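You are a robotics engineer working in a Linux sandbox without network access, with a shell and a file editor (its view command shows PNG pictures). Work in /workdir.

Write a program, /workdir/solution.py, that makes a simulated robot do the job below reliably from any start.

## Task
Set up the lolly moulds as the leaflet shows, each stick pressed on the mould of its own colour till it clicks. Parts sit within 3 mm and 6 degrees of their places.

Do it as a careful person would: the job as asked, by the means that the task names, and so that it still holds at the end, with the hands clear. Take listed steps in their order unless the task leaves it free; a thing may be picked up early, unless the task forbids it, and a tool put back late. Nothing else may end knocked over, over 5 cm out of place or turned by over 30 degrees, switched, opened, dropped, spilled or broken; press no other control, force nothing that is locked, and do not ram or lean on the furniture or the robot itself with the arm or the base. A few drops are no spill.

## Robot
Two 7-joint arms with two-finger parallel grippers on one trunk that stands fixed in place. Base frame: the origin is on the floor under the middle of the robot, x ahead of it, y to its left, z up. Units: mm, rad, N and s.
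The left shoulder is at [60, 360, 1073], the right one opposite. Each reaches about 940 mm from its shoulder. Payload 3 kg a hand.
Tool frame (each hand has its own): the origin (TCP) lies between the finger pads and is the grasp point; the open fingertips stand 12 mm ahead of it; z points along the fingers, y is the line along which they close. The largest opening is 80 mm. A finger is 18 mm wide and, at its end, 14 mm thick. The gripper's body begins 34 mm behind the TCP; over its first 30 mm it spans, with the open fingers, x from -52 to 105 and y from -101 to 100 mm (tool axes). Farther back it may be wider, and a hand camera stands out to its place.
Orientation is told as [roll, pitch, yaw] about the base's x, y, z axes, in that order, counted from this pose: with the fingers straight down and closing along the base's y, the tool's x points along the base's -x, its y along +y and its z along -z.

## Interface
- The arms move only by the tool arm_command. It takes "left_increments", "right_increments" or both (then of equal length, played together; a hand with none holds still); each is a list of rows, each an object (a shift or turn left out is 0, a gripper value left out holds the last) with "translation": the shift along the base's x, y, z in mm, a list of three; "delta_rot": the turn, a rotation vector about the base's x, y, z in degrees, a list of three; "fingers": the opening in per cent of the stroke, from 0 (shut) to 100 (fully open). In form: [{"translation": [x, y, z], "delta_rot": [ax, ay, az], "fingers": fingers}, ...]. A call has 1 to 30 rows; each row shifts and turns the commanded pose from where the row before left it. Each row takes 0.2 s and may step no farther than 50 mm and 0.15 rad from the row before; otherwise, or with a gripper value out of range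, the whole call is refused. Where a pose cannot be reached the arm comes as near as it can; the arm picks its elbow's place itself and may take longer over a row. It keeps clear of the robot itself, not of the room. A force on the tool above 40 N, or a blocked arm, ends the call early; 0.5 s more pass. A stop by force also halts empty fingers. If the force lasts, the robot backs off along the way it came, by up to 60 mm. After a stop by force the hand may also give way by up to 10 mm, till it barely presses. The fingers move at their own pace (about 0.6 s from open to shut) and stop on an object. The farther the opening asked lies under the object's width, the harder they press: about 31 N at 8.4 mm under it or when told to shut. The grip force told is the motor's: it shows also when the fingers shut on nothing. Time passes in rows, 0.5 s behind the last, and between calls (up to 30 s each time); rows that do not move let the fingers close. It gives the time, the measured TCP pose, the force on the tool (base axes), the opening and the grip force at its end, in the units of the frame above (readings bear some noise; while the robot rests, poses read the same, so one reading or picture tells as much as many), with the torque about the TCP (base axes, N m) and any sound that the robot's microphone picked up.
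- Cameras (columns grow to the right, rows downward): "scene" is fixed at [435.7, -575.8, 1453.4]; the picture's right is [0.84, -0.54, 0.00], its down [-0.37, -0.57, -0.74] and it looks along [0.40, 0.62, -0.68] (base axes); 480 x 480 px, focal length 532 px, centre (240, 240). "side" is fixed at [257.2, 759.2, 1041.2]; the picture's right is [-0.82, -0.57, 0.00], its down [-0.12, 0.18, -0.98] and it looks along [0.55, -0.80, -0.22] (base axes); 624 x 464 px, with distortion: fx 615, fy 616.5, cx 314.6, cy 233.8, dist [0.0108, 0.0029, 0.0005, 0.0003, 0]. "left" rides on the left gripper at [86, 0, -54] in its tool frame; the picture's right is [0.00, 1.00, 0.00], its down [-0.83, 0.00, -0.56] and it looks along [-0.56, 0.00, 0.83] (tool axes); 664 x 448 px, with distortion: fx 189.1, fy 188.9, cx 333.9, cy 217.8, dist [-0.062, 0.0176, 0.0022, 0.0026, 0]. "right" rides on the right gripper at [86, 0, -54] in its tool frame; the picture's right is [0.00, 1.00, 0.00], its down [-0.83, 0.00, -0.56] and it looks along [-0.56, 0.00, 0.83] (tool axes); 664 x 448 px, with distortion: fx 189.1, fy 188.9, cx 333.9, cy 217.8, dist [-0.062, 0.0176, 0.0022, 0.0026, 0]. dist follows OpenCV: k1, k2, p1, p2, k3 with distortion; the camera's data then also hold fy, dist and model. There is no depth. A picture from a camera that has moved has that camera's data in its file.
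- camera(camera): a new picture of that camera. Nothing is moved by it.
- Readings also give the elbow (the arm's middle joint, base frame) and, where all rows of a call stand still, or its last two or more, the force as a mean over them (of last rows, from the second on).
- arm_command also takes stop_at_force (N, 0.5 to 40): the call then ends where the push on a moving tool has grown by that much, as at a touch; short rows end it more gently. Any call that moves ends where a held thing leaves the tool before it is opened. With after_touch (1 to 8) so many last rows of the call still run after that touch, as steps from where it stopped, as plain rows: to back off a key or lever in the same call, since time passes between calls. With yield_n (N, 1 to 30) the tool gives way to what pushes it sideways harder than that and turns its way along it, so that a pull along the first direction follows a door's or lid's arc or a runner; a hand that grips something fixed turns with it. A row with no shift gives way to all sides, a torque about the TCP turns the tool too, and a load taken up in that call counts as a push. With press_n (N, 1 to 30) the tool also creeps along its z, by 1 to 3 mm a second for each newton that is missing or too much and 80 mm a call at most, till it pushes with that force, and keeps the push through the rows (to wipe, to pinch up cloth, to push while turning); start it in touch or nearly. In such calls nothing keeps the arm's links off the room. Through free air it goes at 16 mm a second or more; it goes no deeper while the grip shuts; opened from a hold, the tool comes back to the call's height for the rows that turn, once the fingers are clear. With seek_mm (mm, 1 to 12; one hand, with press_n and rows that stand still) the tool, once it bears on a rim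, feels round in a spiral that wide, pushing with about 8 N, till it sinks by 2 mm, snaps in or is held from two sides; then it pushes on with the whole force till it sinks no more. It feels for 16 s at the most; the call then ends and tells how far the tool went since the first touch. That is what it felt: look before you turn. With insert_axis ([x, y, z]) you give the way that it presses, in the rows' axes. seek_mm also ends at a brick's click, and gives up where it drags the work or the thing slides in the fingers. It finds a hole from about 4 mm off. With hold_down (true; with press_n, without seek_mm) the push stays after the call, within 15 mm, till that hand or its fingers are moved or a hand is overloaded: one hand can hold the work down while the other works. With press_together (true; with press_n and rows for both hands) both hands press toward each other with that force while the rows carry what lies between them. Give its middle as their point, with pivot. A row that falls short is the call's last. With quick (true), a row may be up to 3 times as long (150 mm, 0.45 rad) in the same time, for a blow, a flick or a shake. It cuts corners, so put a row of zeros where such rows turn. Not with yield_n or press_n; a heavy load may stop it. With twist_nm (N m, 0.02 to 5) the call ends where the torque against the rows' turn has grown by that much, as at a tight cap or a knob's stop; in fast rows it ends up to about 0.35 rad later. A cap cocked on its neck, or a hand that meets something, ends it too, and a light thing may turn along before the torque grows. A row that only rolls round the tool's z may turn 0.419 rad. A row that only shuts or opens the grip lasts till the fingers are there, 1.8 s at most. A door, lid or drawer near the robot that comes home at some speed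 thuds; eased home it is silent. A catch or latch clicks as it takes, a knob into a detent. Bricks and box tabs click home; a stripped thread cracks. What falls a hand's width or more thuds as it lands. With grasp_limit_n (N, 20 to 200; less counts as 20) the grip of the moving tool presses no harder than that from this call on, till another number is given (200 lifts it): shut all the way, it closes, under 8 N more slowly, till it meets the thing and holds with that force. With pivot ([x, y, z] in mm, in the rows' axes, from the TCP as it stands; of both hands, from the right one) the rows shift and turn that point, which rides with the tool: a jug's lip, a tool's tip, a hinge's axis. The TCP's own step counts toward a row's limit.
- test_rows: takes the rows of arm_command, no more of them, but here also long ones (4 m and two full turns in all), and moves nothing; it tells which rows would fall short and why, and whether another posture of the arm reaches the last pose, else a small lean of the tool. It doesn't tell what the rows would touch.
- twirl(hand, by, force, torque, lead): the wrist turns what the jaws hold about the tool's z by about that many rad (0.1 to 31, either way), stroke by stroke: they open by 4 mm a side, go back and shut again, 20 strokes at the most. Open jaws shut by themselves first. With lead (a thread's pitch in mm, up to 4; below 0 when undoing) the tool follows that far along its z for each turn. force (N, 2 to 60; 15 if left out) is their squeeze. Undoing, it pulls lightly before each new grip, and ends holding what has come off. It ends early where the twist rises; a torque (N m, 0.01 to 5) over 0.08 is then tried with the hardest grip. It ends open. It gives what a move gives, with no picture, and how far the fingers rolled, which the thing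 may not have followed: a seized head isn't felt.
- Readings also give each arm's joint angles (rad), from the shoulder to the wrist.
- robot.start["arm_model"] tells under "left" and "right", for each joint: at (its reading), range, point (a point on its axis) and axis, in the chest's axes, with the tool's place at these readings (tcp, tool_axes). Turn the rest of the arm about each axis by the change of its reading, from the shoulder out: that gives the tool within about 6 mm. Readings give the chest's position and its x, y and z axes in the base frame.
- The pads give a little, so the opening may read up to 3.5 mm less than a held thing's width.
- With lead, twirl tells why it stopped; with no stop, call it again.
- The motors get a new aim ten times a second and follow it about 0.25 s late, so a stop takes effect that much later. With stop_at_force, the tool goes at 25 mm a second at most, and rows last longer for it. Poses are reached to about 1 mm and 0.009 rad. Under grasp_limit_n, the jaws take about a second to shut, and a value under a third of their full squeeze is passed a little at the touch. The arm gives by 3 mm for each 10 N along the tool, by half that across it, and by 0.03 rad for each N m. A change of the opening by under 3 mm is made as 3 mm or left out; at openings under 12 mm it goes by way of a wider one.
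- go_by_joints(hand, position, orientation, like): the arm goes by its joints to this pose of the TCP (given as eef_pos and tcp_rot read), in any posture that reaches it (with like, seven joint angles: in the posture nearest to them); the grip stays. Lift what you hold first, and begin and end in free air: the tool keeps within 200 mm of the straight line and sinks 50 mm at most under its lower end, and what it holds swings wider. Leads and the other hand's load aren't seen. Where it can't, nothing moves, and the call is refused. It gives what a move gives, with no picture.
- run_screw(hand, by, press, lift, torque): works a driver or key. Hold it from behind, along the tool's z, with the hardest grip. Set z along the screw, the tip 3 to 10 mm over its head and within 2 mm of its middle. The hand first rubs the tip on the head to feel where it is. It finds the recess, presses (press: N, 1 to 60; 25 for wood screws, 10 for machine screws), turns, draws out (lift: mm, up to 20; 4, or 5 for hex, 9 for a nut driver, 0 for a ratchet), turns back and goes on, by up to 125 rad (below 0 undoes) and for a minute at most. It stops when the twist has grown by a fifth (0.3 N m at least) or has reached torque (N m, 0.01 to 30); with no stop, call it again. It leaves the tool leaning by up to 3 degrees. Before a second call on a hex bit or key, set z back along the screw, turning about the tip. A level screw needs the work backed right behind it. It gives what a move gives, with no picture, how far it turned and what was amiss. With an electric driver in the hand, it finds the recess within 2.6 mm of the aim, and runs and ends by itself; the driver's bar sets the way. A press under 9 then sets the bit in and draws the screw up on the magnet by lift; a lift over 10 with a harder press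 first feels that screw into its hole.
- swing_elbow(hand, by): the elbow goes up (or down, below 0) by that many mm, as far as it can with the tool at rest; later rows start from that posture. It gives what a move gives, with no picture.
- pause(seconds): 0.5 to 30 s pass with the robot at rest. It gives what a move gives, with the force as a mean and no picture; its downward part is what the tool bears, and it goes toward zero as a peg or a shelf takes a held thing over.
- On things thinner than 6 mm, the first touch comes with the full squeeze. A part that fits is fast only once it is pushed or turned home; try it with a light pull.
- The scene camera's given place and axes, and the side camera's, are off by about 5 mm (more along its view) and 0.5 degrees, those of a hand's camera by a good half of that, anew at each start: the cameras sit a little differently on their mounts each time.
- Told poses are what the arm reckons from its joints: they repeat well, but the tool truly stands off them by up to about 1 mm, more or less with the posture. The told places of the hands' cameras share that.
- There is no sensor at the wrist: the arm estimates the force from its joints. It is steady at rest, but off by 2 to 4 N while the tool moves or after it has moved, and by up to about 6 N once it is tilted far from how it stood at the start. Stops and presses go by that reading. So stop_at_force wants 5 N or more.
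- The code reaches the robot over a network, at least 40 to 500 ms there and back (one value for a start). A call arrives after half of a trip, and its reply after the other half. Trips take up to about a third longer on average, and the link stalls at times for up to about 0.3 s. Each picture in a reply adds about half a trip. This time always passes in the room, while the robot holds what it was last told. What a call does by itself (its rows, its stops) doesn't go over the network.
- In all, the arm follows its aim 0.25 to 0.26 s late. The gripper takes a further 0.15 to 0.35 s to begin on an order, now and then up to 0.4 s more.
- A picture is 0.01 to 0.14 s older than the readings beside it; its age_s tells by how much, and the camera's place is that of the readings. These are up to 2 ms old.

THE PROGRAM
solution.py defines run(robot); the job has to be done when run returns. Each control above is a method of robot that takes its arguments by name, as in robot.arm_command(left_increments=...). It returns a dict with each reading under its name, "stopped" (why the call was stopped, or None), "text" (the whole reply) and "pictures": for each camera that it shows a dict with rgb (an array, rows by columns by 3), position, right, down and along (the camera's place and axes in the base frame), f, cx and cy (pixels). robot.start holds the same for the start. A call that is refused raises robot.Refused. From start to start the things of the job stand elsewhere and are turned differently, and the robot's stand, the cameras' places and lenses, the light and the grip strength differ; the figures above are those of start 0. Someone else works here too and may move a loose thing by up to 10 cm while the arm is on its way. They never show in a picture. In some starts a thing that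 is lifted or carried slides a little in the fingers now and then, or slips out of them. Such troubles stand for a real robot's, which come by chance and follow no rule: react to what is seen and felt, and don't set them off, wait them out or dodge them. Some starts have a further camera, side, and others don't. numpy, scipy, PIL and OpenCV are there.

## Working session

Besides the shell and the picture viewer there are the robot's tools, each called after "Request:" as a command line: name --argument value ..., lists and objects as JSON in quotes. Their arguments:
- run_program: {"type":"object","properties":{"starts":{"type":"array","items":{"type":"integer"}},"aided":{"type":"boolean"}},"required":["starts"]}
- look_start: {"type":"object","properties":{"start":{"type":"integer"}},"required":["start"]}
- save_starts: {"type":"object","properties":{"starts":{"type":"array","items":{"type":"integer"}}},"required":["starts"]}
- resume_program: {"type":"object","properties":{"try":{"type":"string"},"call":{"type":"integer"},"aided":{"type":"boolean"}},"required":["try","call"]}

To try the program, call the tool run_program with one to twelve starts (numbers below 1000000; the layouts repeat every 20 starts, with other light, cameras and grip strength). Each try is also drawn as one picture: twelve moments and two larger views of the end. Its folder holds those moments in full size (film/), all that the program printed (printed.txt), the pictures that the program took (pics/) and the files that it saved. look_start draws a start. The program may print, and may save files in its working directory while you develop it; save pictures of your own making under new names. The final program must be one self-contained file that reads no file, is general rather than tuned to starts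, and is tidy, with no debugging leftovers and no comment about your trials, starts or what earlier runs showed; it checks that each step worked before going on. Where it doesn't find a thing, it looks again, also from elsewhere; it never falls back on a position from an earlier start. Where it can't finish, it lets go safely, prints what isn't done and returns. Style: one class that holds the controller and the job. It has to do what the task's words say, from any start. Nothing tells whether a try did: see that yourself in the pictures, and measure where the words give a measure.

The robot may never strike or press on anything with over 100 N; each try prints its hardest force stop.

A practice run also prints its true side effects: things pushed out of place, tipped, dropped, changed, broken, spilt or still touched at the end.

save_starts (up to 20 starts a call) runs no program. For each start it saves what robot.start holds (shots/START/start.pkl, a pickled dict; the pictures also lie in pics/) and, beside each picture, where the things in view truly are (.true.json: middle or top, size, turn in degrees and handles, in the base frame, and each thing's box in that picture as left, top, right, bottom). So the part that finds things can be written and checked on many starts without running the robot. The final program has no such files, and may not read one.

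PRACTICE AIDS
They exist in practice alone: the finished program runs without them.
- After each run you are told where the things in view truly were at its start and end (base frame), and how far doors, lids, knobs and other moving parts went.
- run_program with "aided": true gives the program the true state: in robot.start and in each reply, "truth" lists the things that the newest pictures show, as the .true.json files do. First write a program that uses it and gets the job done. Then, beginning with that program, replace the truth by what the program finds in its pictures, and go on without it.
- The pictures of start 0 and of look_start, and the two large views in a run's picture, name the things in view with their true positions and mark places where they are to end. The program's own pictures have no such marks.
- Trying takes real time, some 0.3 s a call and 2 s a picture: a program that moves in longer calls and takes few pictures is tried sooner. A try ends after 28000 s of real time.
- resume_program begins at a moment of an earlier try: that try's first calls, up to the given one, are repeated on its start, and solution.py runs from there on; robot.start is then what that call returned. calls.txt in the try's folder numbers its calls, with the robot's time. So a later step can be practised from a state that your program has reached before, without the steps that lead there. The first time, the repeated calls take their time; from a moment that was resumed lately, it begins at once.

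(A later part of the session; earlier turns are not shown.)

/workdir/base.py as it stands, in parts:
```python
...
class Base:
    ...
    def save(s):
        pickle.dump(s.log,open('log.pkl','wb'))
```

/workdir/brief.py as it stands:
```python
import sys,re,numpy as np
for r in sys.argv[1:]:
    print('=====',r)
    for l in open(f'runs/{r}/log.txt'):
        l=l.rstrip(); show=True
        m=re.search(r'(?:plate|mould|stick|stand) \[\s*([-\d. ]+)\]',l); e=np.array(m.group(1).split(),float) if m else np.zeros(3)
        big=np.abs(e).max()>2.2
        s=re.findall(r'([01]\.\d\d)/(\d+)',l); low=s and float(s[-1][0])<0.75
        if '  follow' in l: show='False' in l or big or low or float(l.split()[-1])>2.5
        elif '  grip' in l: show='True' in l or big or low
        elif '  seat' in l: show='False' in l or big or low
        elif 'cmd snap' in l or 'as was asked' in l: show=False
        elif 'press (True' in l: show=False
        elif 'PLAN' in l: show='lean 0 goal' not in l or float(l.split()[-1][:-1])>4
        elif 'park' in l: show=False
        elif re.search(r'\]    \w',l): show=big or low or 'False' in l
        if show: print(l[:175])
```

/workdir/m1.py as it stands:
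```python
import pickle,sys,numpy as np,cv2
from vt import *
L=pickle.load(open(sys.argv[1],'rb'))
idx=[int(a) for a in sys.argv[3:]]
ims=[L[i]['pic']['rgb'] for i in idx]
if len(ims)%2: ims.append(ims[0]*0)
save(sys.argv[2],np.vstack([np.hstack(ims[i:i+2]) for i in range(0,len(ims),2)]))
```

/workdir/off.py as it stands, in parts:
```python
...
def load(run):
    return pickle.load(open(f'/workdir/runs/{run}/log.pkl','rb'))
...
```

```bash
cd /workdir; grep -n "green" runs/013_start6/log.txt | awk -F'[][]' '$2>=700 && $2<=1250' | cut -c1-200 | head -60; grep -n "" runs/013_start6/log.txt | grep -n "cmd" | awk -F'[][]' '$2>=900 && $2<=1200' | cut -c1-200
```

```text
162:[768] PLAN green stick [ 796. -320.  781.] lean 0 goal ['right', 22, 0, 8] open 34 roll -177 tilt 8 0.6s
163:[772]   follow 141 True green stick [-0.3  0.   1. ] lean 0.0/0 s0.98/48 moved 0.9
164:[774]   follow 142 True green stick [-0.2 -0.1  1. ] lean 0.0/0 s1.00/48 moved 0.2
165:[776]   follow 143 True green stick [-0.6 -0.   1. ] lean 0.0/0 s0.95/43 moved 0.4
166:[780]   grip 144 green stick [-1.1 -0.2 -0.2] lean 0.2/0 s0.95/43 False chg 0.4 0.97/36 [-3.5 -0.1 20.3] 7.8 w17.8
167:[780] DROP green stick 3
168:[785] SAFE RuntimeError: the green stick left the fingers
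170:[820]   study 150 True green stick [-1.   0.3  0.2] lean 97.1/97 s0.95/251 lost: ['orange mould', 'blue stick']
171:[820] PLAN green stick [ 713. -165.  793.] lean 97 upright ['right', 22, 8, -68] open 34 roll -52 tilt 29 11.7s
172:[832]   follow 151 True green stick [-0.9  0.5  0.2] lean 96.9/97 s0.94/83 moved 0.2
173:[834]   follow 152 True green stick [-0.9  0.6  0.2] lean 96.8/97 s0.97/80 moved 0.1
174:[836]   follow 153 True green stick [-0.9  0.6  0.2] lean 96.6/97 s0.97/79 moved 0.1
175:[840]   grip 154 green stick [-0.6  0.6 -0.4] lean 96.7/97 s0.97/79 False chg 0.4 0.89/73 [20.1  0.2 16.7] 67.7 w16.4
177:[845]   grip 155 green stick [-0.7  0.2  0.4] lean 14.0/14 s0.97/79 False chg 0.2 0.95/38 [20.1  0.3 16.9] 67.7 w16.4
178:[866]   study 158 True green stick [-0.9  0.3  0.7] lean 13.9/14 s0.96/121 lost: ['orange mould', 'blue stick']
179:[866] PLAN green stick [756. -25. 829.] lean 14 goal ['right', 22, 0, 22] open 34 roll -179 tilt 8 1.2s
180:[876]   follow 159 True green stick [-0.5  0.4  0.7] lean 13.9/14 s1.00/30 moved 0.4
181:[878]   follow 160 True green stick [-0.2  0.7  0.7] lean 14.1/14 s1.00/40 moved 0.4
182:[880]   follow 161 True green stick [-0.4  0.5  0.7] lean 14.1/14 s1.00/32 moved 0.3
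183:[884]   grip 162 green stick [-1.   0.4  0.8] lean 14.1/14 s1.00/32 False chg 0.1 0.90/30 [-8.3 -0.1 20.3] 22.2 w17.8
184:[886]   grip 163 green stick [-1.1  0.2  0.2] lean 0.3/0 s1.00/32 False chg 0.4 0.82/33 [-8.7 -0.2 20.5] 22.2 w17.8
185:[886]   follow 163 True green mould [ -7.6  -3.3 -32.1] lean 0.0/1 s0.70/27 moved 26.6
186:[888]   grip 164 green stick [-1.   0.1  0. ] lean 0.1/0 s1.00/32 False chg 0.2 0.82/33 [-8.8 -0.3 20.5] 22.2 w17.8
187:[888]   follow 164 False green mould [ 13.4   4.7 -34.1] lean 0.0/21 s0.70/57 moved 0.0
188:[888] SAFE RuntimeError: the green mould is not to be seen where it was
190:[953]   study 173 False green stick [ -8.9  -2.3 -35.1] lean 35.4/15 s0.64/86 lost: ['orange mould', 'green mould', 'green stick', 'blue stick']
191:[992]   study 179 True green stick [-0.9  1.1 -0.3] lean 14.9/15 s0.89/138 lost: ['orange mould', 'green mould', 'blue stick']
192:[992] PLAN green stick [757. -24. 827.] lean 15 goal ['right', 22, 0, 22] open 34 roll -177 tilt 7 0.8s
193:[1001]   follow 180 True green stick [-1.3  0.9 -0.3] lean 14.9/15 s0.97/38 moved 0.4
194:[1003]   follow 181 True green stick [-1.3  0.7 -0.3] lean 15.0/15 s0.88/48 moved 0.2
195:[1005]   follow 182 True green stick [-1.6  0.4 -0.3] lean 14.8/15 s0.82/40 moved 0.4
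196:[1009]   grip 183 green stick [-1.2 -0.4  0.2] lean 14.9/15 s0.82/40 False chg 0.4 0.77/35 [-8.  -0.1 20.6] 22.0 w17.8
197:[1012]   grip 184 green stick [-1.6  0.2  0.9] lean 0.4/1 s0.82/40 False chg 0.4 0.77/35 [-7.8 -0.  20.8] 22.0 w17.8
199:[1012]   follow 184 True green mould [ -4.1  -2.7 -30.1] lean 0.0/11 s0.68/34 moved 20.4
200:[1017]   grip 185 green stick [-1.2 -0.4  0.3] lean 0.3/1 s0.82/40 False chg 0.5 0.97/30 [-7.3 -0.1 20.6] 22.0 w17.8
201:[1017]   follow 185 True green mould [ -6.9  -2.3 -32.1] lean 0.0/1 s0.90/42 moved 25.7
202:[1018]   grip 186 green stick [-0.5  0.2  0. ] lean 0.5/1 s0.82/40 False chg 0.1 0.97/29 [-7.2 -0.1 20.6] 22.0 w17.8
203:[1018]   follow 186 True green mould [ -6.5  -2.2 -31. ] lean 0.0/1 s0.95/40 moved 26.0
204:[1020]   grip 187 green stick [-0.6 -0.3  0.2] lean 0.3/1 s0.82/40 False chg 0.1 0.93/29 [-7.2 -0.2 20.5] 22.0 w17.8
205:[1020]   follow 187 True green mould [ -7.8  -2.4 -31. ] lean 0.0/1 s0.85/41 moved 26.3
206:[1022]   grip 188 green stick [-0.6  0.3  0.4] lean 0.2/1 s0.82/40 False chg 0.3 0.93/30 [-7.  -0.1 20.4] 22.0 w17.8
207:[1022]   follow 188 True green mould [ -7.8  -2.6 -31.9] lean 0.0/1 s0.89/38 moved 27.0
208:[1024]   grip 189 green stick [-0.9  0.3  0.9] lean 0.2/1 s0.82/40 False chg 0.3 0.93/29 [-6.9  0.2 20.3] 22.0 w17.8
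209:[1024]   follow 189 True green mould [ -7.   -2.6 -30.8] lean 0.0/1 s0.88/40 moved 26.6
210:[1030]   grip 190 green stick [-1.2  0.   0.7] lean 0.5/1 s0.82/40 False chg 0.1 0.96/24 [-6.9  0.1 20.3] 22.0 w17.8
213:[1055]   study 194 True green stick [-0.7  0.4  0. ] lean 0.0/1 s1.00/49 lost: ['orange mould', 'blue stick']
214:[1055]   seat 194 False green stick [-0.7  0.4  0. ] lean 0.0/1 s1.00/49 off [  0.5   0.3 -18.2]
215:[1055] PLAN green stick [583. -99. 787.] lean 0 goal ['right', 22, 0, 22] open 34 roll -177 tilt 22 0.8s
216:[1065]   follow 195 True green stick [-1.1  0.4  0. ] lean 0.0/1 s1.00/38 moved 0.4
217:[1066]   follow 196 True green stick [-0.9  0.3  0. ] lean 0.0/1 s0.90/49 moved 0.2
218:[1068]   follow 197 True green stick [-1.1  0.2  0. ] lean 0.0/1 s0.82/40 moved 0.2
219:[1071]   grip 198 green stick [-1.2 -0.9  0.5] lean 0.0/1 s0.82/40 False chg 0.3 0.82/33 [-8.1 -0.2 19.6] 22.3 w17.8
221:[1088]   grip 199 green stick [-0.9 -0.2  0.1] lean 0.1/0 s0.82/40 False chg 0.2 0.76/34 [-8.  -0.3 19.5] 22.3 w17.8
223:[1117]   study 203 True green stick [-0.8  0.5  0.7] lean 0.0/0 s0.92/133 lost: ['orange mould', 'green mould', 'blue stick']
224:[1117]   seat 203 False green stick [-0.8  0.5  0.7] lean 0.0/0 s0.92/133 off [ -0.7  -0.2 -18.5]
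225:[1117] PLAN green stick [ 582. -100.  787.] lean 0 goal ['right', 22, 0, 22] open 34 roll -178 tilt 22 0.7s
226:[1127]   follow 204 True green stick [-0.8  0.5  0.7] lean 0.0/0 s1.00/38 moved 0.1
227:[1129]   follow 205 True green stick [-1.   0.3  0.7] lean 0.0/0 s0.92/49 moved 0.3
228:[1131]   follow 206 True green stick [-1.2  0.4  0.7] lean 0.0/0 s0.84/38 moved 0.2
229:[1136]   grip 207 green stick [-1.3 -0.2  0.5] lean 0.0/0 s0.84/38 False chg 0.1 0.79/33 [-8.4 -0.  19.6] 22.0 w17.8
211:211:[1040]    cmd snap None [582.5 -99.6 808.7] [0.0, -1.2, 8.3]
```

```bash
cd /workdir; cat > t12.py <<'E'
from off import *
L=load('013_start6')
for i in list(range(154,166))+list(range(406,418)):
    c='green' if i<200 else 'yellow'
    T={t['name']:t for t in L[i]['reply']['truth']}
    print(i,L[i]['state']['clock'],[(k.split()[-1],T[k]['centre'],T[k]['tilt']) for k in T if k.startswith(c) and 'lolly' in k])
print(T.keys())
print(T['yellow lolly mould'],T['yellow lolly stick'])
import pickle
pickle.dump({i:L[i] for i in list(range(118,205))+list(range(400,430))},open('v/s6.pkl','wb'))
E
python t12.py; python m1.py v/s6.pkl v/a.png 157 161 162 163
```

```text
154 840.3 [('mould', [748.0, -31.0, 771.0], 0), ('stick', [709.0, -169.0, 854.0], 97)]
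155 845.0 [('mould', [748.0, -31.0, 771.0], 0), ('stick', [757.0, -27.0, 858.0], 14)]
156 857.5 [('mould', [748.0, -30.0, 771.0], 0), ('stick', [756.0, -26.0, 823.0], 14)]
157 862.0 [('mould', [748.0, -30.0, 771.0], 0), ('stick', [756.0, -26.0, 823.0], 14)]
158 866.3 [('mould', [748.0, -30.0, 771.0], 0), ('stick', [756.0, -26.0, 823.0], 14)]
159 876.1 [('mould', [748.0, -30.0, 771.0], 0), ('stick', [756.0, -26.0, 823.0], 14)]
160 877.8 [('mould', [748.0, -30.0, 771.0], 0), ('stick', [756.0, -26.0, 823.0], 14)]
161 880.0 [('mould', [748.0, -30.0, 771.0], 0), ('stick', [756.0, -26.0, 823.0], 14)]
162 884.1 [('mould', [758.0, -25.0, 829.0], 8), ('stick', [769.0, -20.0, 881.0], 14)]
163 886.4 [('mould', [730.0, -36.0, 804.0], 1), ('stick', [730.0, -36.0, 858.0], 0)]
164 888.2 [('mould', [709.0, -44.0, 806.0], 21), ('stick', [704.0, -46.0, 857.0], 0)]
165 906.3 [('mould', [749.0, -30.0, 771.0], 0), ('stick', [757.0, -26.0, 822.0], 15)]
406 2285.5 [('mould', [748.0, 33.0, 771.0], 0), ('stick', [648.0, 187.0, 753.0], 115)]
407 2289.7 [('mould', [748.0, 33.0, 771.0], 0), ('stick', [649.0, 184.0, 812.0], 116)]
408 2297.5 [('mould', [748.0, 33.0, 771.0], 0), ('stick', [748.0, 35.0, 851.0], 1)]
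409 2312.6 [('mould', [748.0, 34.0, 771.0], 0), ('stick', [749.0, 34.0, 817.0], 0)]
410 2317.1 [('mould', [748.0, 34.0, 771.0], 0), ('stick', [749.0, 34.0, 817.0], 0)]
411 2321.4 [('mould', [748.0, 34.0, 771.0], 0), ('stick', [749.0, 34.0, 817.0], 0)]
412 2331.5 [('mould', [748.0, 34.0, 771.0], 0), ('stick', [749.0, 34.0, 817.0], 0)]
413 2333.2 [('mould', [748.0, 34.0, 771.0], 0), ('stick', [749.0, 34.0, 817.0], 0)]
414 2335.4 [('mould', [748.0, 34.0, 771.0], 0), ('stick', [749.0, 34.0, 817.0], 0)]
415 2339.7 [('mould', [747.0, 34.0, 776.0], 0), ('stick', [748.0, 34.0, 822.0], 0)]
416 2343.6 [('mould', [744.0, 36.0, 781.0], 5), ('stick', [749.0, 34.0, 827.0], 8)]
417 2346.6 [('mould', [743.0, 36.0, 778.0], 4), ('stick', [748.0, 34.0, 824.0], 8)]
dict_keys(['holed lolly plate', 'red lolly mould', 'yellow lolly mould', 'green lolly mould', 'blue lolly mould', 'orange lolly mould', 'purple lolly mould', 'red lolly stick', 'yellow lolly stick', 'green lolly stick', 'blue lolly stick', 'orange lolly stick', 'purple lolly stick', 'lolly stand', 'lolly board', 'lolly mould leaflet'])
{'name': 'yellow lolly mould', 'centre': [743.0, 36.0, 778.0], 'size': [38.0, 38.0, 66.0], 'yaw': -125.0, 'tilt': 4, 'foot_top_z': [743.0, 812.0]} {'name': 'yellow lolly stick', 'centre': [748.0, 34.0, 824.0], 'size': [43.0, 43.0, 75.0], 'yaw': -154.0, 'tilt': 8, 'foot_top_z': [782.0, 865.0]}
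```

View /workdir/v/a.png

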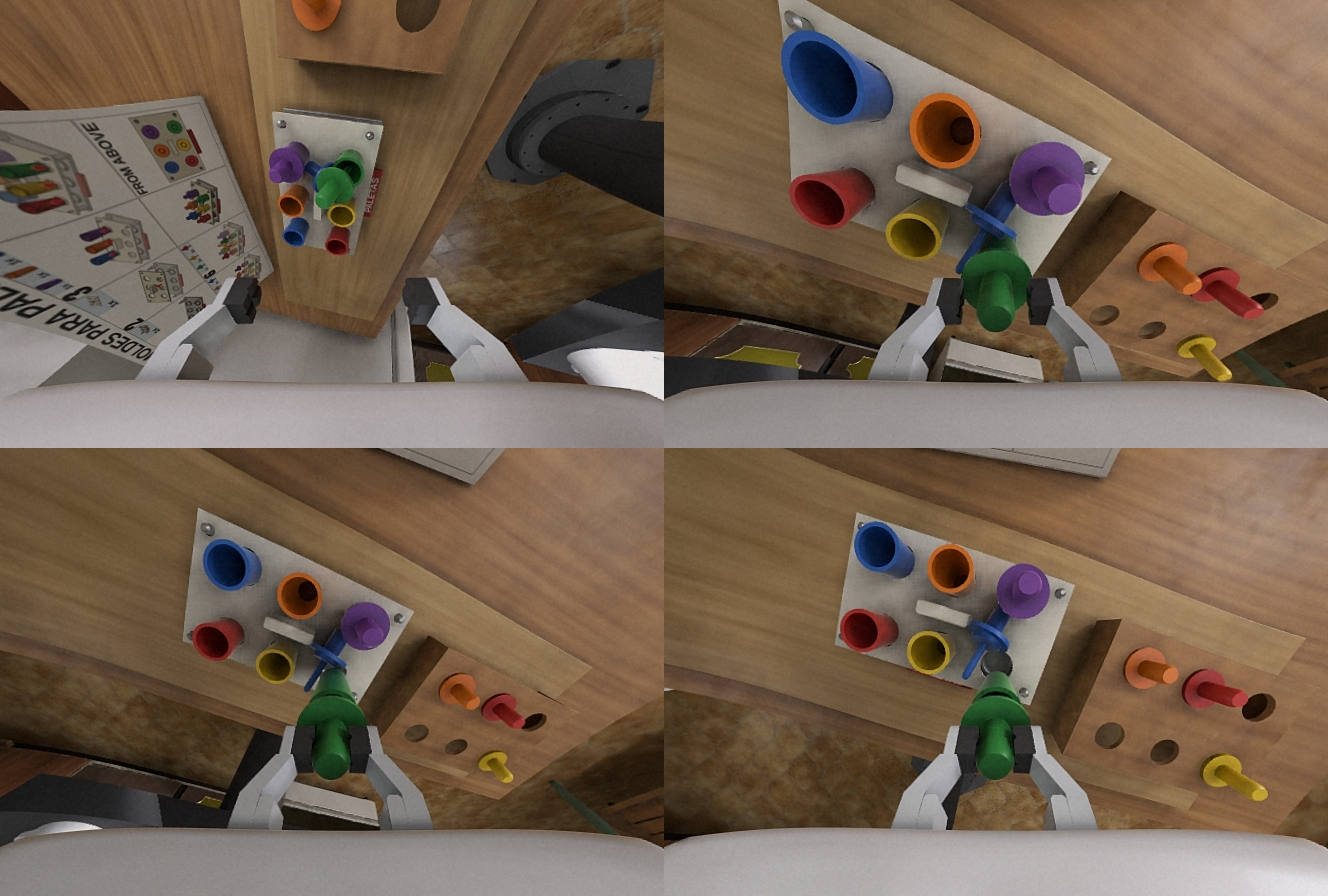

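```bash
cd /workdir; cat > t13.py <<'E'
from off import *
L=load('011_start2')
for i,l in enumerate(L[:24]): print(i,l['cam'],l['state'][l['cam']+'_eef_pos'])
ims=[cv2.resize(L[i]['pic']['rgb'][:370],None,fx=2,fy=2,interpolation=cv2.INTER_CUBIC) for i in (16,17)]
save('v/a.png',np.vstack(ims))
E
python t13.py | tail -10
```

```text
14 right [849.7, -130.7, 900.3]
15 right [859.5, -59.5, 880.8]
16 left [668.6, 313.0, 828.3]
17 left [684.8, 313.1, 784.0]
18 left [683.6, 312.7, 752.5]
19 left [683.2, 312.6, 812.8]
20 left [680.9, 32.8, 830.0]
21 left [782.7, 33.5, 811.7]
22 left [771.9, 33.4, 857.9]
23 left [784.0, 212.9, 863.4]
```

View /workdir/v/a.png

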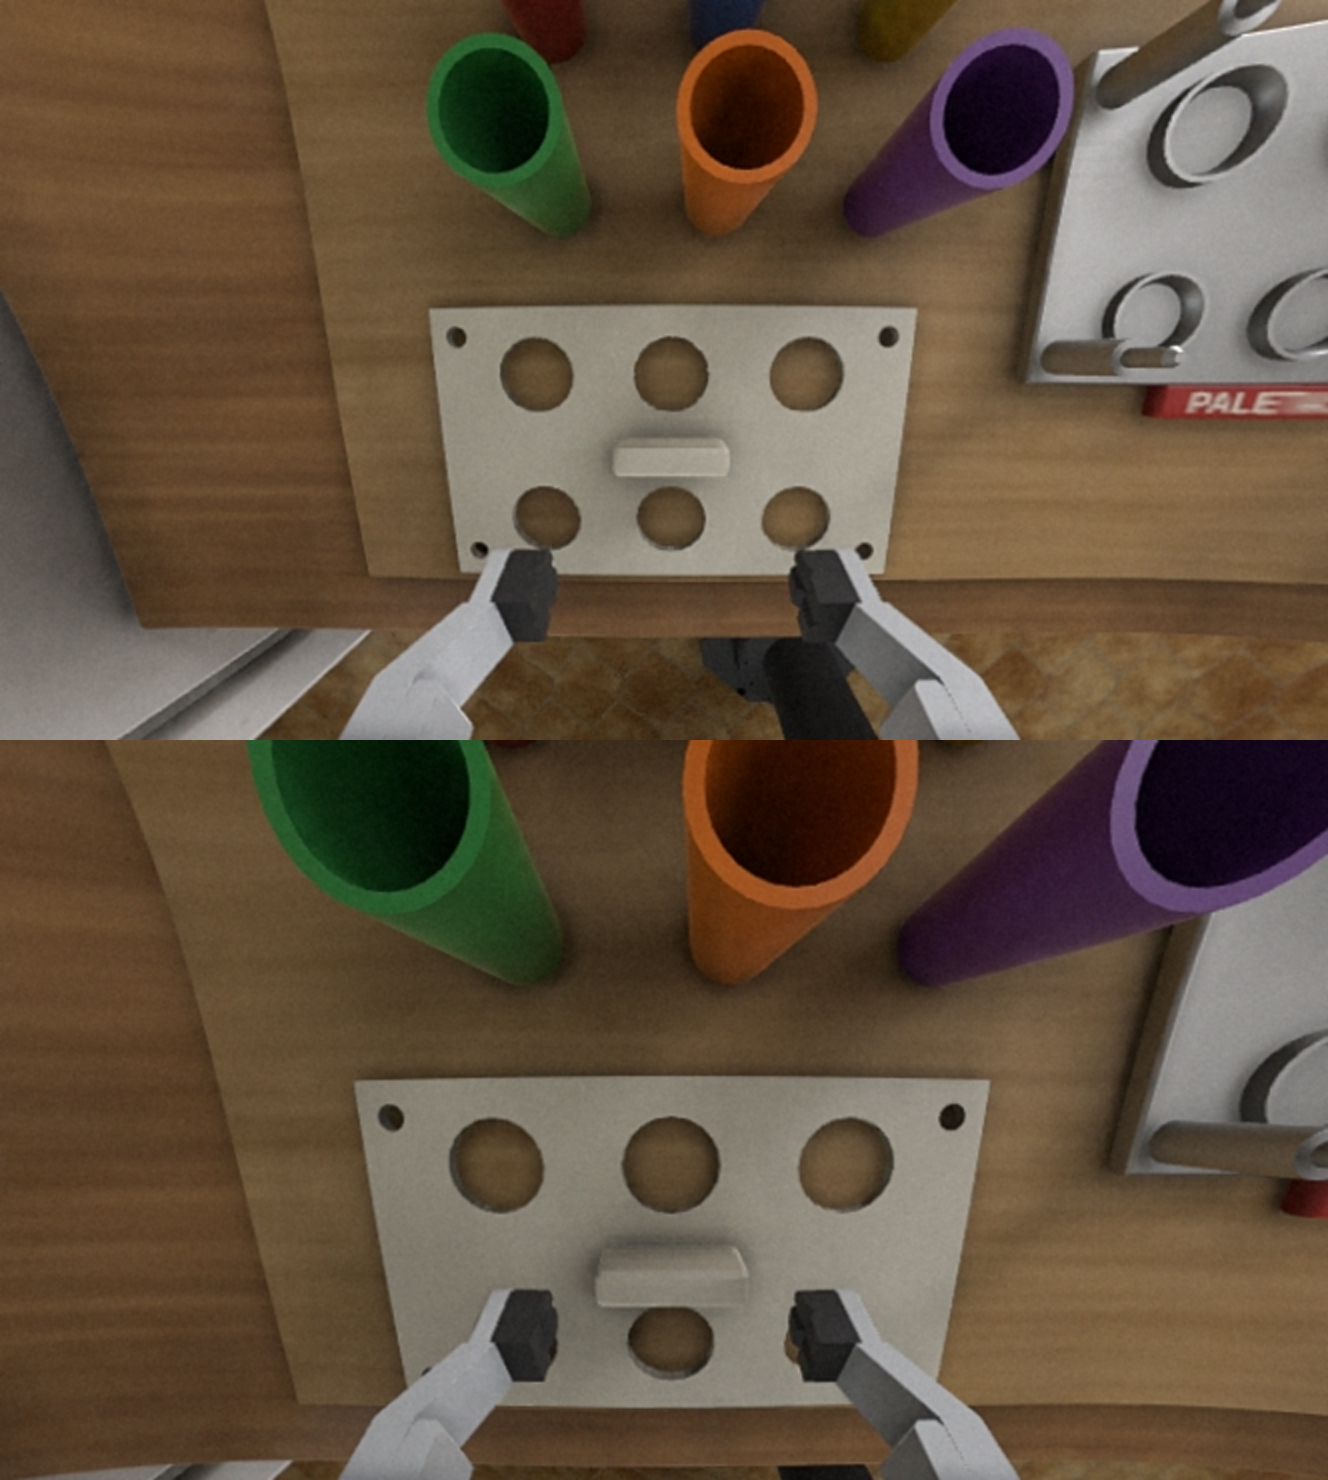

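```bash
cd /workdir; cat > t13.py <<'E'
from off import *
L=load('011_start2')
save('v/a.png',cv2.resize(L[15]['pic']['rgb'][:300,60:620],None,fx=2.4,fy=2.4,interpolation=cv2.INTER_CUBIC))
E
python t13.py | tail -10
```

```text
(no output)
```

View /workdir/v/a.png

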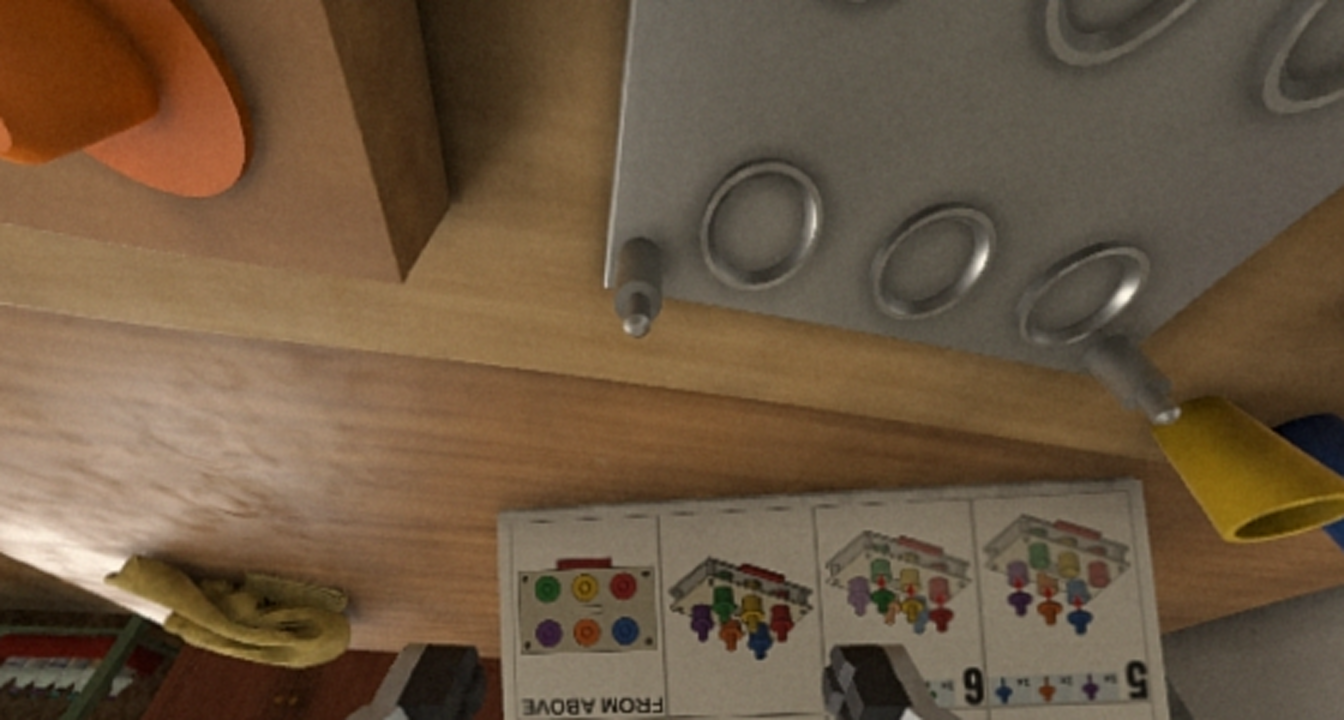

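```bash
cd /workdir; for r in 008_start0 009_start3 010_start2 010_start3 011_start2 011_start4 012_start17 012_start4 012_start8 012_start9 013_start5 013_start6; do echo "== $r $(tail -1 runs/$r/log.txt)"; grep -B1 -A2 "left the fingers" runs/$r/log.txt | grep -v park | grep -v "^--" | cut -c1-120 | awk '/DROP/{skip=3} skip>0{skip--;next} {print}' | grep -v follow | head -24; done
```

```text
== 008_start0 
== 009_start3 [1528] real 1863 pics 445
== 010_start2 [118] real 167 pics 21
== 010_start3 [1298] real 3025 pics 274
== 011_start2 [418] real 807 pics 110
== 011_start4 [748] real 1229 pics 143
[489]    cmd None stopped in row 2 (left hand): the held thing left the tool; the commanded pose is now the  [ 712.7 -17
[489] SAFE RuntimeError: the blue stick left the fingers
[527]   study 102 True blue stick [ 0.4 -0.1  1.2] lean 0.0/0 s0.99/135 lost: []
[552]    cmd None stopped in row 2 (left hand): the held thing left the tool; the commanded pose is now the  [ 712.8 -17
[552] SAFE RuntimeError: the blue stick left the fingers
[589]   study 111 True blue stick [ 0.2 -0.5  1.3] lean 0.0/0 s0.99/133 lost: []
== 012_start17 [127] real 161 pics 20
== 012_start4 [130] real 157 pics 18
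== 012_start8 [120] real 153 pics 18
== 012_start9 [116] real 154 pics 18
== 013_start5 [1810] real 1918 pics 307
[138]    cmd None stopped in row 4 (left hand): the held thing left the tool; the commanded pose is now the  [757.9  32.
[138] SAFE RuntimeError: the plate left the fingers
[176]   study 28 True plate [ 1.  -0.3 -0.8] lean 20.3/20 yaw -0.1 s1.00/635 lost: []
[224]    cmd None stopped in row 2 (left hand): the held thing left the tool; the commanded pose is now the  [797.2 223.
[224] SAFE RuntimeError: the purple mould left the fingers
[260]   study 44 True purple mould [ 0.7 -0.2 -0.7] lean 84.7/85 s0.87/246 lost: []
[712]    cmd None stopped in row 2 (left hand): the held thing left the tool; the commanded pose is now the  [ 714.5 -17
[712] SAFE RuntimeError: the blue stick left the fingers
[749]   study 128 True blue stick [-1.   0.1  1. ] lean 0.0/0 s0.99/133 lost: ['orange mould', 'yellow mould', 'purple m
[835]    cmd thud None [ 794.4 -246.6  917.8] [0.2, -0.8, -1.2]
[838] SAFE RuntimeError: the red stick left the fingers
[872]   study 153 True red stick [-1.   0.3  1.2] lean 0.0/0 s0.99/134 lost: ['orange mould', 'yellow mould', 'purple mo
[1023]    cmd thud None [775.8 235.2 910.5] [0.9, -1.4, -0.3]
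[1026] SAFE RuntimeError: the purple mould left the fingers
[1063]   study 187 True purple mould [ 0.1 -0.7 -0.2] lean 85.9/85 s0.91/208 lost: ['orange mould', 'yellow mould']
[1176]    cmd None stopped in row 2 (left hand): the held thing left the tool; the commanded pose is now the  [821.4 266
[1176] SAFE RuntimeError: the purple mould left the fingers
[1211]   study 212 True purple mould [ 1.1 -0.4 -0.1] lean 0.0/0 s1.00/282 lost: ['orange mould', 'yellow mould']
== 013_start6 [3758] real 4064 pics 648
[2133]    cmd None stopped in row 2 (right hand): the held thing left the tool; the commanded pose is now the [ 711.8 -3
[2133] SAFE RuntimeError: the yellow stick left the fingers
[2166]   study 385 True yellow stick [-0.7  0.6  0.8] lean 0.0/0 s0.95/135 lost: ['green mould', 'green stick']
[2185]    cmd None stopped in row 5 (right hand): the held thing left the tool; the commanded pose is now the [ 719.9 -1
[2185] SAFE RuntimeError: the yellow stick left the fingers
[2219]   study 395 True yellow stick [-0.6 -0.2  1.6] lean 178.8/180 s0.86/147 lost: ['green mould', 'green stick']tail: cannot open 'runs/008_start0/log.txt' for reading: No such file or directory
grep: runs/008_start0/log.txt: No such file or directory
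```

```bash
cd /workdir; grep -n "" runs/013_start6/log.txt | awk -F'[][]' '$2>=1985 && $2<=2005' | cut -c1-260; python brief.py 013_start5 | cut -c1-170 | head -70
```

```text
371:[1989]   study 355 True blue stick [-0.1  0.1 -0.4] lean 115.4/115 s0.96/231 lost: ['green mould', 'green stick']
372:[1989] PLAN blue stick [648. 146. 750.] lean 115 upright ['left', 22, 8, 92] open 34 roll 37 tilt 24 7.7s
373:[1997]   follow 356 True blue stick [ 1.5  0.3 -0.4] lean 115.1/115 s0.78/68 moved 1.6
374:[1997]   follow 356 False plate [-0.2 -0.   0.8] lean 0.0/0 yaw 0.2 s0.66/74 moved 0.0
375:[1999]   follow 357 True blue stick [ 1.6  0.7 -0.4] lean 115.0/115 s0.77/52 moved 0.4
376:[2000]    cmd None stopped in row 3 (left hand): the force on the tool changed by as much as was asked; the c [628.  138.4 768.2] [-1.5, -0.3, -1.5]
377:[2000] SAFE RuntimeError: the hand met something on its way to the blue stick
===== 013_start5
[107] mounts {'left': ([-2.9, -0.2, -8.2], [0.04, -0.09, -0.04]), 'right': ([-0.3, -0.9, 2.9], [-0.1, -0.05, 0.15])} floor 730.1
[112] map 16 ['pobgyr']
[114] map 17 ['pobgyr']
[121] PLAN plate [686. 312. 730.] lean 0 goal ['left', 23, 0, 22] open 66 roll -176 tilt 22 5.0s
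[128]   follow 20 True plate [ 0.3 -0.8 -0.1] lean 0.0/0 yaw -0.1 s0.72/135 moved 0.1
[132]   grip 21 plate [-0.  -0.8  0.1] lean 0.3/0 yaw -0.1 s0.72/135 True chg 2.1 0.84/136 [-7.1  1.3 20.5] 21.9 w50.0
[136]   grip 22 plate [-0.1 -1.8  0.2] lean 0.2/1 yaw 0.1 s0.72/135 True chg 1.7 0.86/134 [-8.3  1.  21.6] 22.0 w50.0
[136]   follow 22 True stand [-1.1 -2.   1.6] yaw -0.08 s0.71/76 moved 0.7
[138] SAFE RuntimeError: the plate left the fingers
[176]   study 28 True plate [ 1.  -0.3 -0.8] lean 20.3/20 yaw -0.1 s1.00/635 lost: []
[176] PLAN plate [682.  33. 753.] lean 20 goal ['left', 23, 0, 22] open 66 roll -152 tilt 42 0.9s
[224] SAFE RuntimeError: the purple mould left the fingers
[260]   study 44 True purple mould [ 0.7 -0.2 -0.7] lean 84.7/85 s0.87/246 lost: []
[260] SAFE RuntimeError: there is no way to take hold of the purple mould
[302]   study 50 True purple mould [ 0.8 -0.2 -0.6] lean 84.9/85 s0.85/242 lost: []
[302] SAFE RuntimeError: there is no way to take hold of the purple mould
[343]   study 56 True purple mould [ 0.6 -0.2 -0.4] lean 84.9/85 s0.85/241 lost: []
[343] SAFE RuntimeError: there is no way to take hold of the purple mould
[386]   study 62 True purple mould [ 0.9 -0.2 -0.9] lean 85.0/85 s0.84/244 lost: []
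[386] SAFE RuntimeError: there is no way to take hold of the purple mould
[438]   grip 73 blue mould [ 1.  -0.3  0. ] lean 0.1/0 s1.00/63 True chg 1.6 1.00/71 [-20.9   1.5  52.2] 22.1 w36.7
[493]   grip 87 yellow mould [ 1.2 -0.6  1. ] lean 0.1/1 s0.89/93 True chg 10.3 0.82/83 [-24.5   1.   62.9] 21.9 w36.7
[493] DROP yellow mould 2
[499] SAFE RuntimeError: the yellow mould left the fingers
[534]   study 93 True yellow mould [ 0.4  0.1 -0.4] lean 85.0/85 s0.79/239 lost: ['orange mould', 'purple mould']
[534] SAFE RuntimeError: there is no way to take hold of the yellow mould
[576]   study 99 True yellow mould [ 0.4 -0.  -0.8] lean 85.0/85 s0.76/237 lost: ['orange mould', 'purple mould']
[576] SAFE RuntimeError: there is no way to take hold of the yellow mould
[617]   study 105 True yellow mould [ 0.2 -0.2 -0.6] lean 85.0/85 s0.78/240 lost: ['orange mould', 'purple mould']
[617] SAFE RuntimeError: there is no way to take hold of the yellow mould
[659]   study 111 True yellow mould [ 0.3  0.  -0.5] lean 85.1/85 s0.80/240 lost: ['orange mould', 'purple mould']
[659] SAFE RuntimeError: there is no way to take hold of the yellow mould
[700]   follow 119 True blue stick [ 0.  -0.1  0.7] lean 0.0/0 s1.00/38 moved 6.7
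[712] SAFE RuntimeError: the blue stick left the fingers
[749]   study 128 True blue stick [-1.   0.1  1. ] lean 0.0/0 s0.99/133 lost: ['orange mould', 'yellow mould', 'purple mould']
[758] PLAN blue stick [ 714. -173.  781.] lean 0 goal ['left', 22, 0, 22] open 34 roll -174 tilt 22 8.2s
[775]   follow 133 True blue mould [ 0.4 -1.1  0.1] lean 0.0/0 s0.93/76 moved 3.6
[832] DROP red stick 1
[838] SAFE RuntimeError: the red stick left the fingers
[872]   study 153 True red stick [-1.   0.3  1.2] lean 0.0/0 s0.99/134 lost: ['orange mould', 'yellow mould', 'purple mould']
[959]   study 169 True purple mould [ 0.7 -0.4 -0.6] lean 85.0/85 s0.86/244 lost: ['orange mould', 'yellow mould']
[959] PLAN purple mould [778. 231. 744.] lean 85 upright ['left', 57, 0, 60] open 52 roll -45 tilt 25 1.8s
[973] ASIDE [775. 235. 786.] [ -12.  -59.    0. -182.]
[982]   grip 174 purple mould [ 0.6 -1.   0.7] lean 0.2/1 s1.00/69 True chg 1.7 0.99/70 [-47.8   1.5  28.4] 60.0 w37.1
[1000]   study 177 True purple mould [ 0.2 -0.7  0.1] lean 0.0/0 s1.00/281 lost: ['orange mould', 'yellow mould']
[1020] DROP purple mould 1
[1026] SAFE RuntimeError: the purple mould left the fingers
[1063]   study 187 True purple mould [ 0.1 -0.7 -0.2] lean 85.9/85 s0.91/208 lost: ['orange mould', 'yellow mould']
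[1063] PLAN purple mould [799. 236. 744.] lean 86 lying ['left', 57, 8, 100] open 52 roll -166 tilt 15 3.4s
[1082] ASIDE [786. 246. 755.] [-14.  11.   0.  25.]
[1114]   study 195 True purple mould [ 0.4 -0.9 -1.1] lean 85.6/85 s0.84/244 lost: ['orange mould', 'yellow mould']
[1114] PLAN purple mould [842. 256. 743.] lean 86 upright ['left', 57, 8, 60] open 52 roll 29 tilt 27 6.0s
[1129] ASIDE [814. 264. 791.] [   5.  -59.    0. -169.]
[1156]   study 203 True purple mould [ 0.6 -0.2  0. ] lean 0.0/0 s1.00/282 lost: ['orange mould', 'yellow mould']
[1176] SAFE RuntimeError: the purple mould left the fingers
[1211]   study 212 True purple mould [ 1.1 -0.4 -0.1] lean 0.0/0 s1.00/282 lost: ['orange mould', 'yellow mould']
[1235]   follow 217 True plate [ 1.3 -0.6  1.1] lean 0.0/0 yaw 0.2 s0.71/90 moved 2.8
[1279]   study 225 True orange mould [ 0.5 -0.6 -0. ] lean 0.0/0 s0.99/197 lost: ['yellow mould']
[1317]   study 231 True yellow mould [ 0.7 -0.9 -0.3] lean 85.8/86 s0.89/225 lost: []
[1317] SAFE RuntimeError: there is no way to take hold of the yellow mould
[1358]   study 237 True yellow mould [ 0.7 -0.6  0. ] lean 85.8/86 s0.88/225 lost: []
[1358] SAFE RuntimeError: there is no way to take hold of the yellow mould
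[1400]   study 243 True yellow mould [ 0.6 -0.7  0.1] lean 85.9/86 s0.87/221 lost: []
[1400] SAFE RuntimeError: there is no way to take hold of the yellow mould
[1442]   study 249 True yellow mould [ 0.7 -0.9 -0.5] lean 85.9/86 s0.88/222 lost: []
[1442] SAFE RuntimeError: there is no way to take hold of the yellow mould
[1484]   study 255 True yellow mould [ 0.6 -0.6 -0.1] lean 86.1/86 s0.87/225 lost: []
[1484] SAFE RuntimeError: there is no way to take hold of the yellow mould
[1498]   follow 256 True purple stick [-1.7  0.5  0.9] lean 0.0/0 s1.00/38 moved 5.2
```

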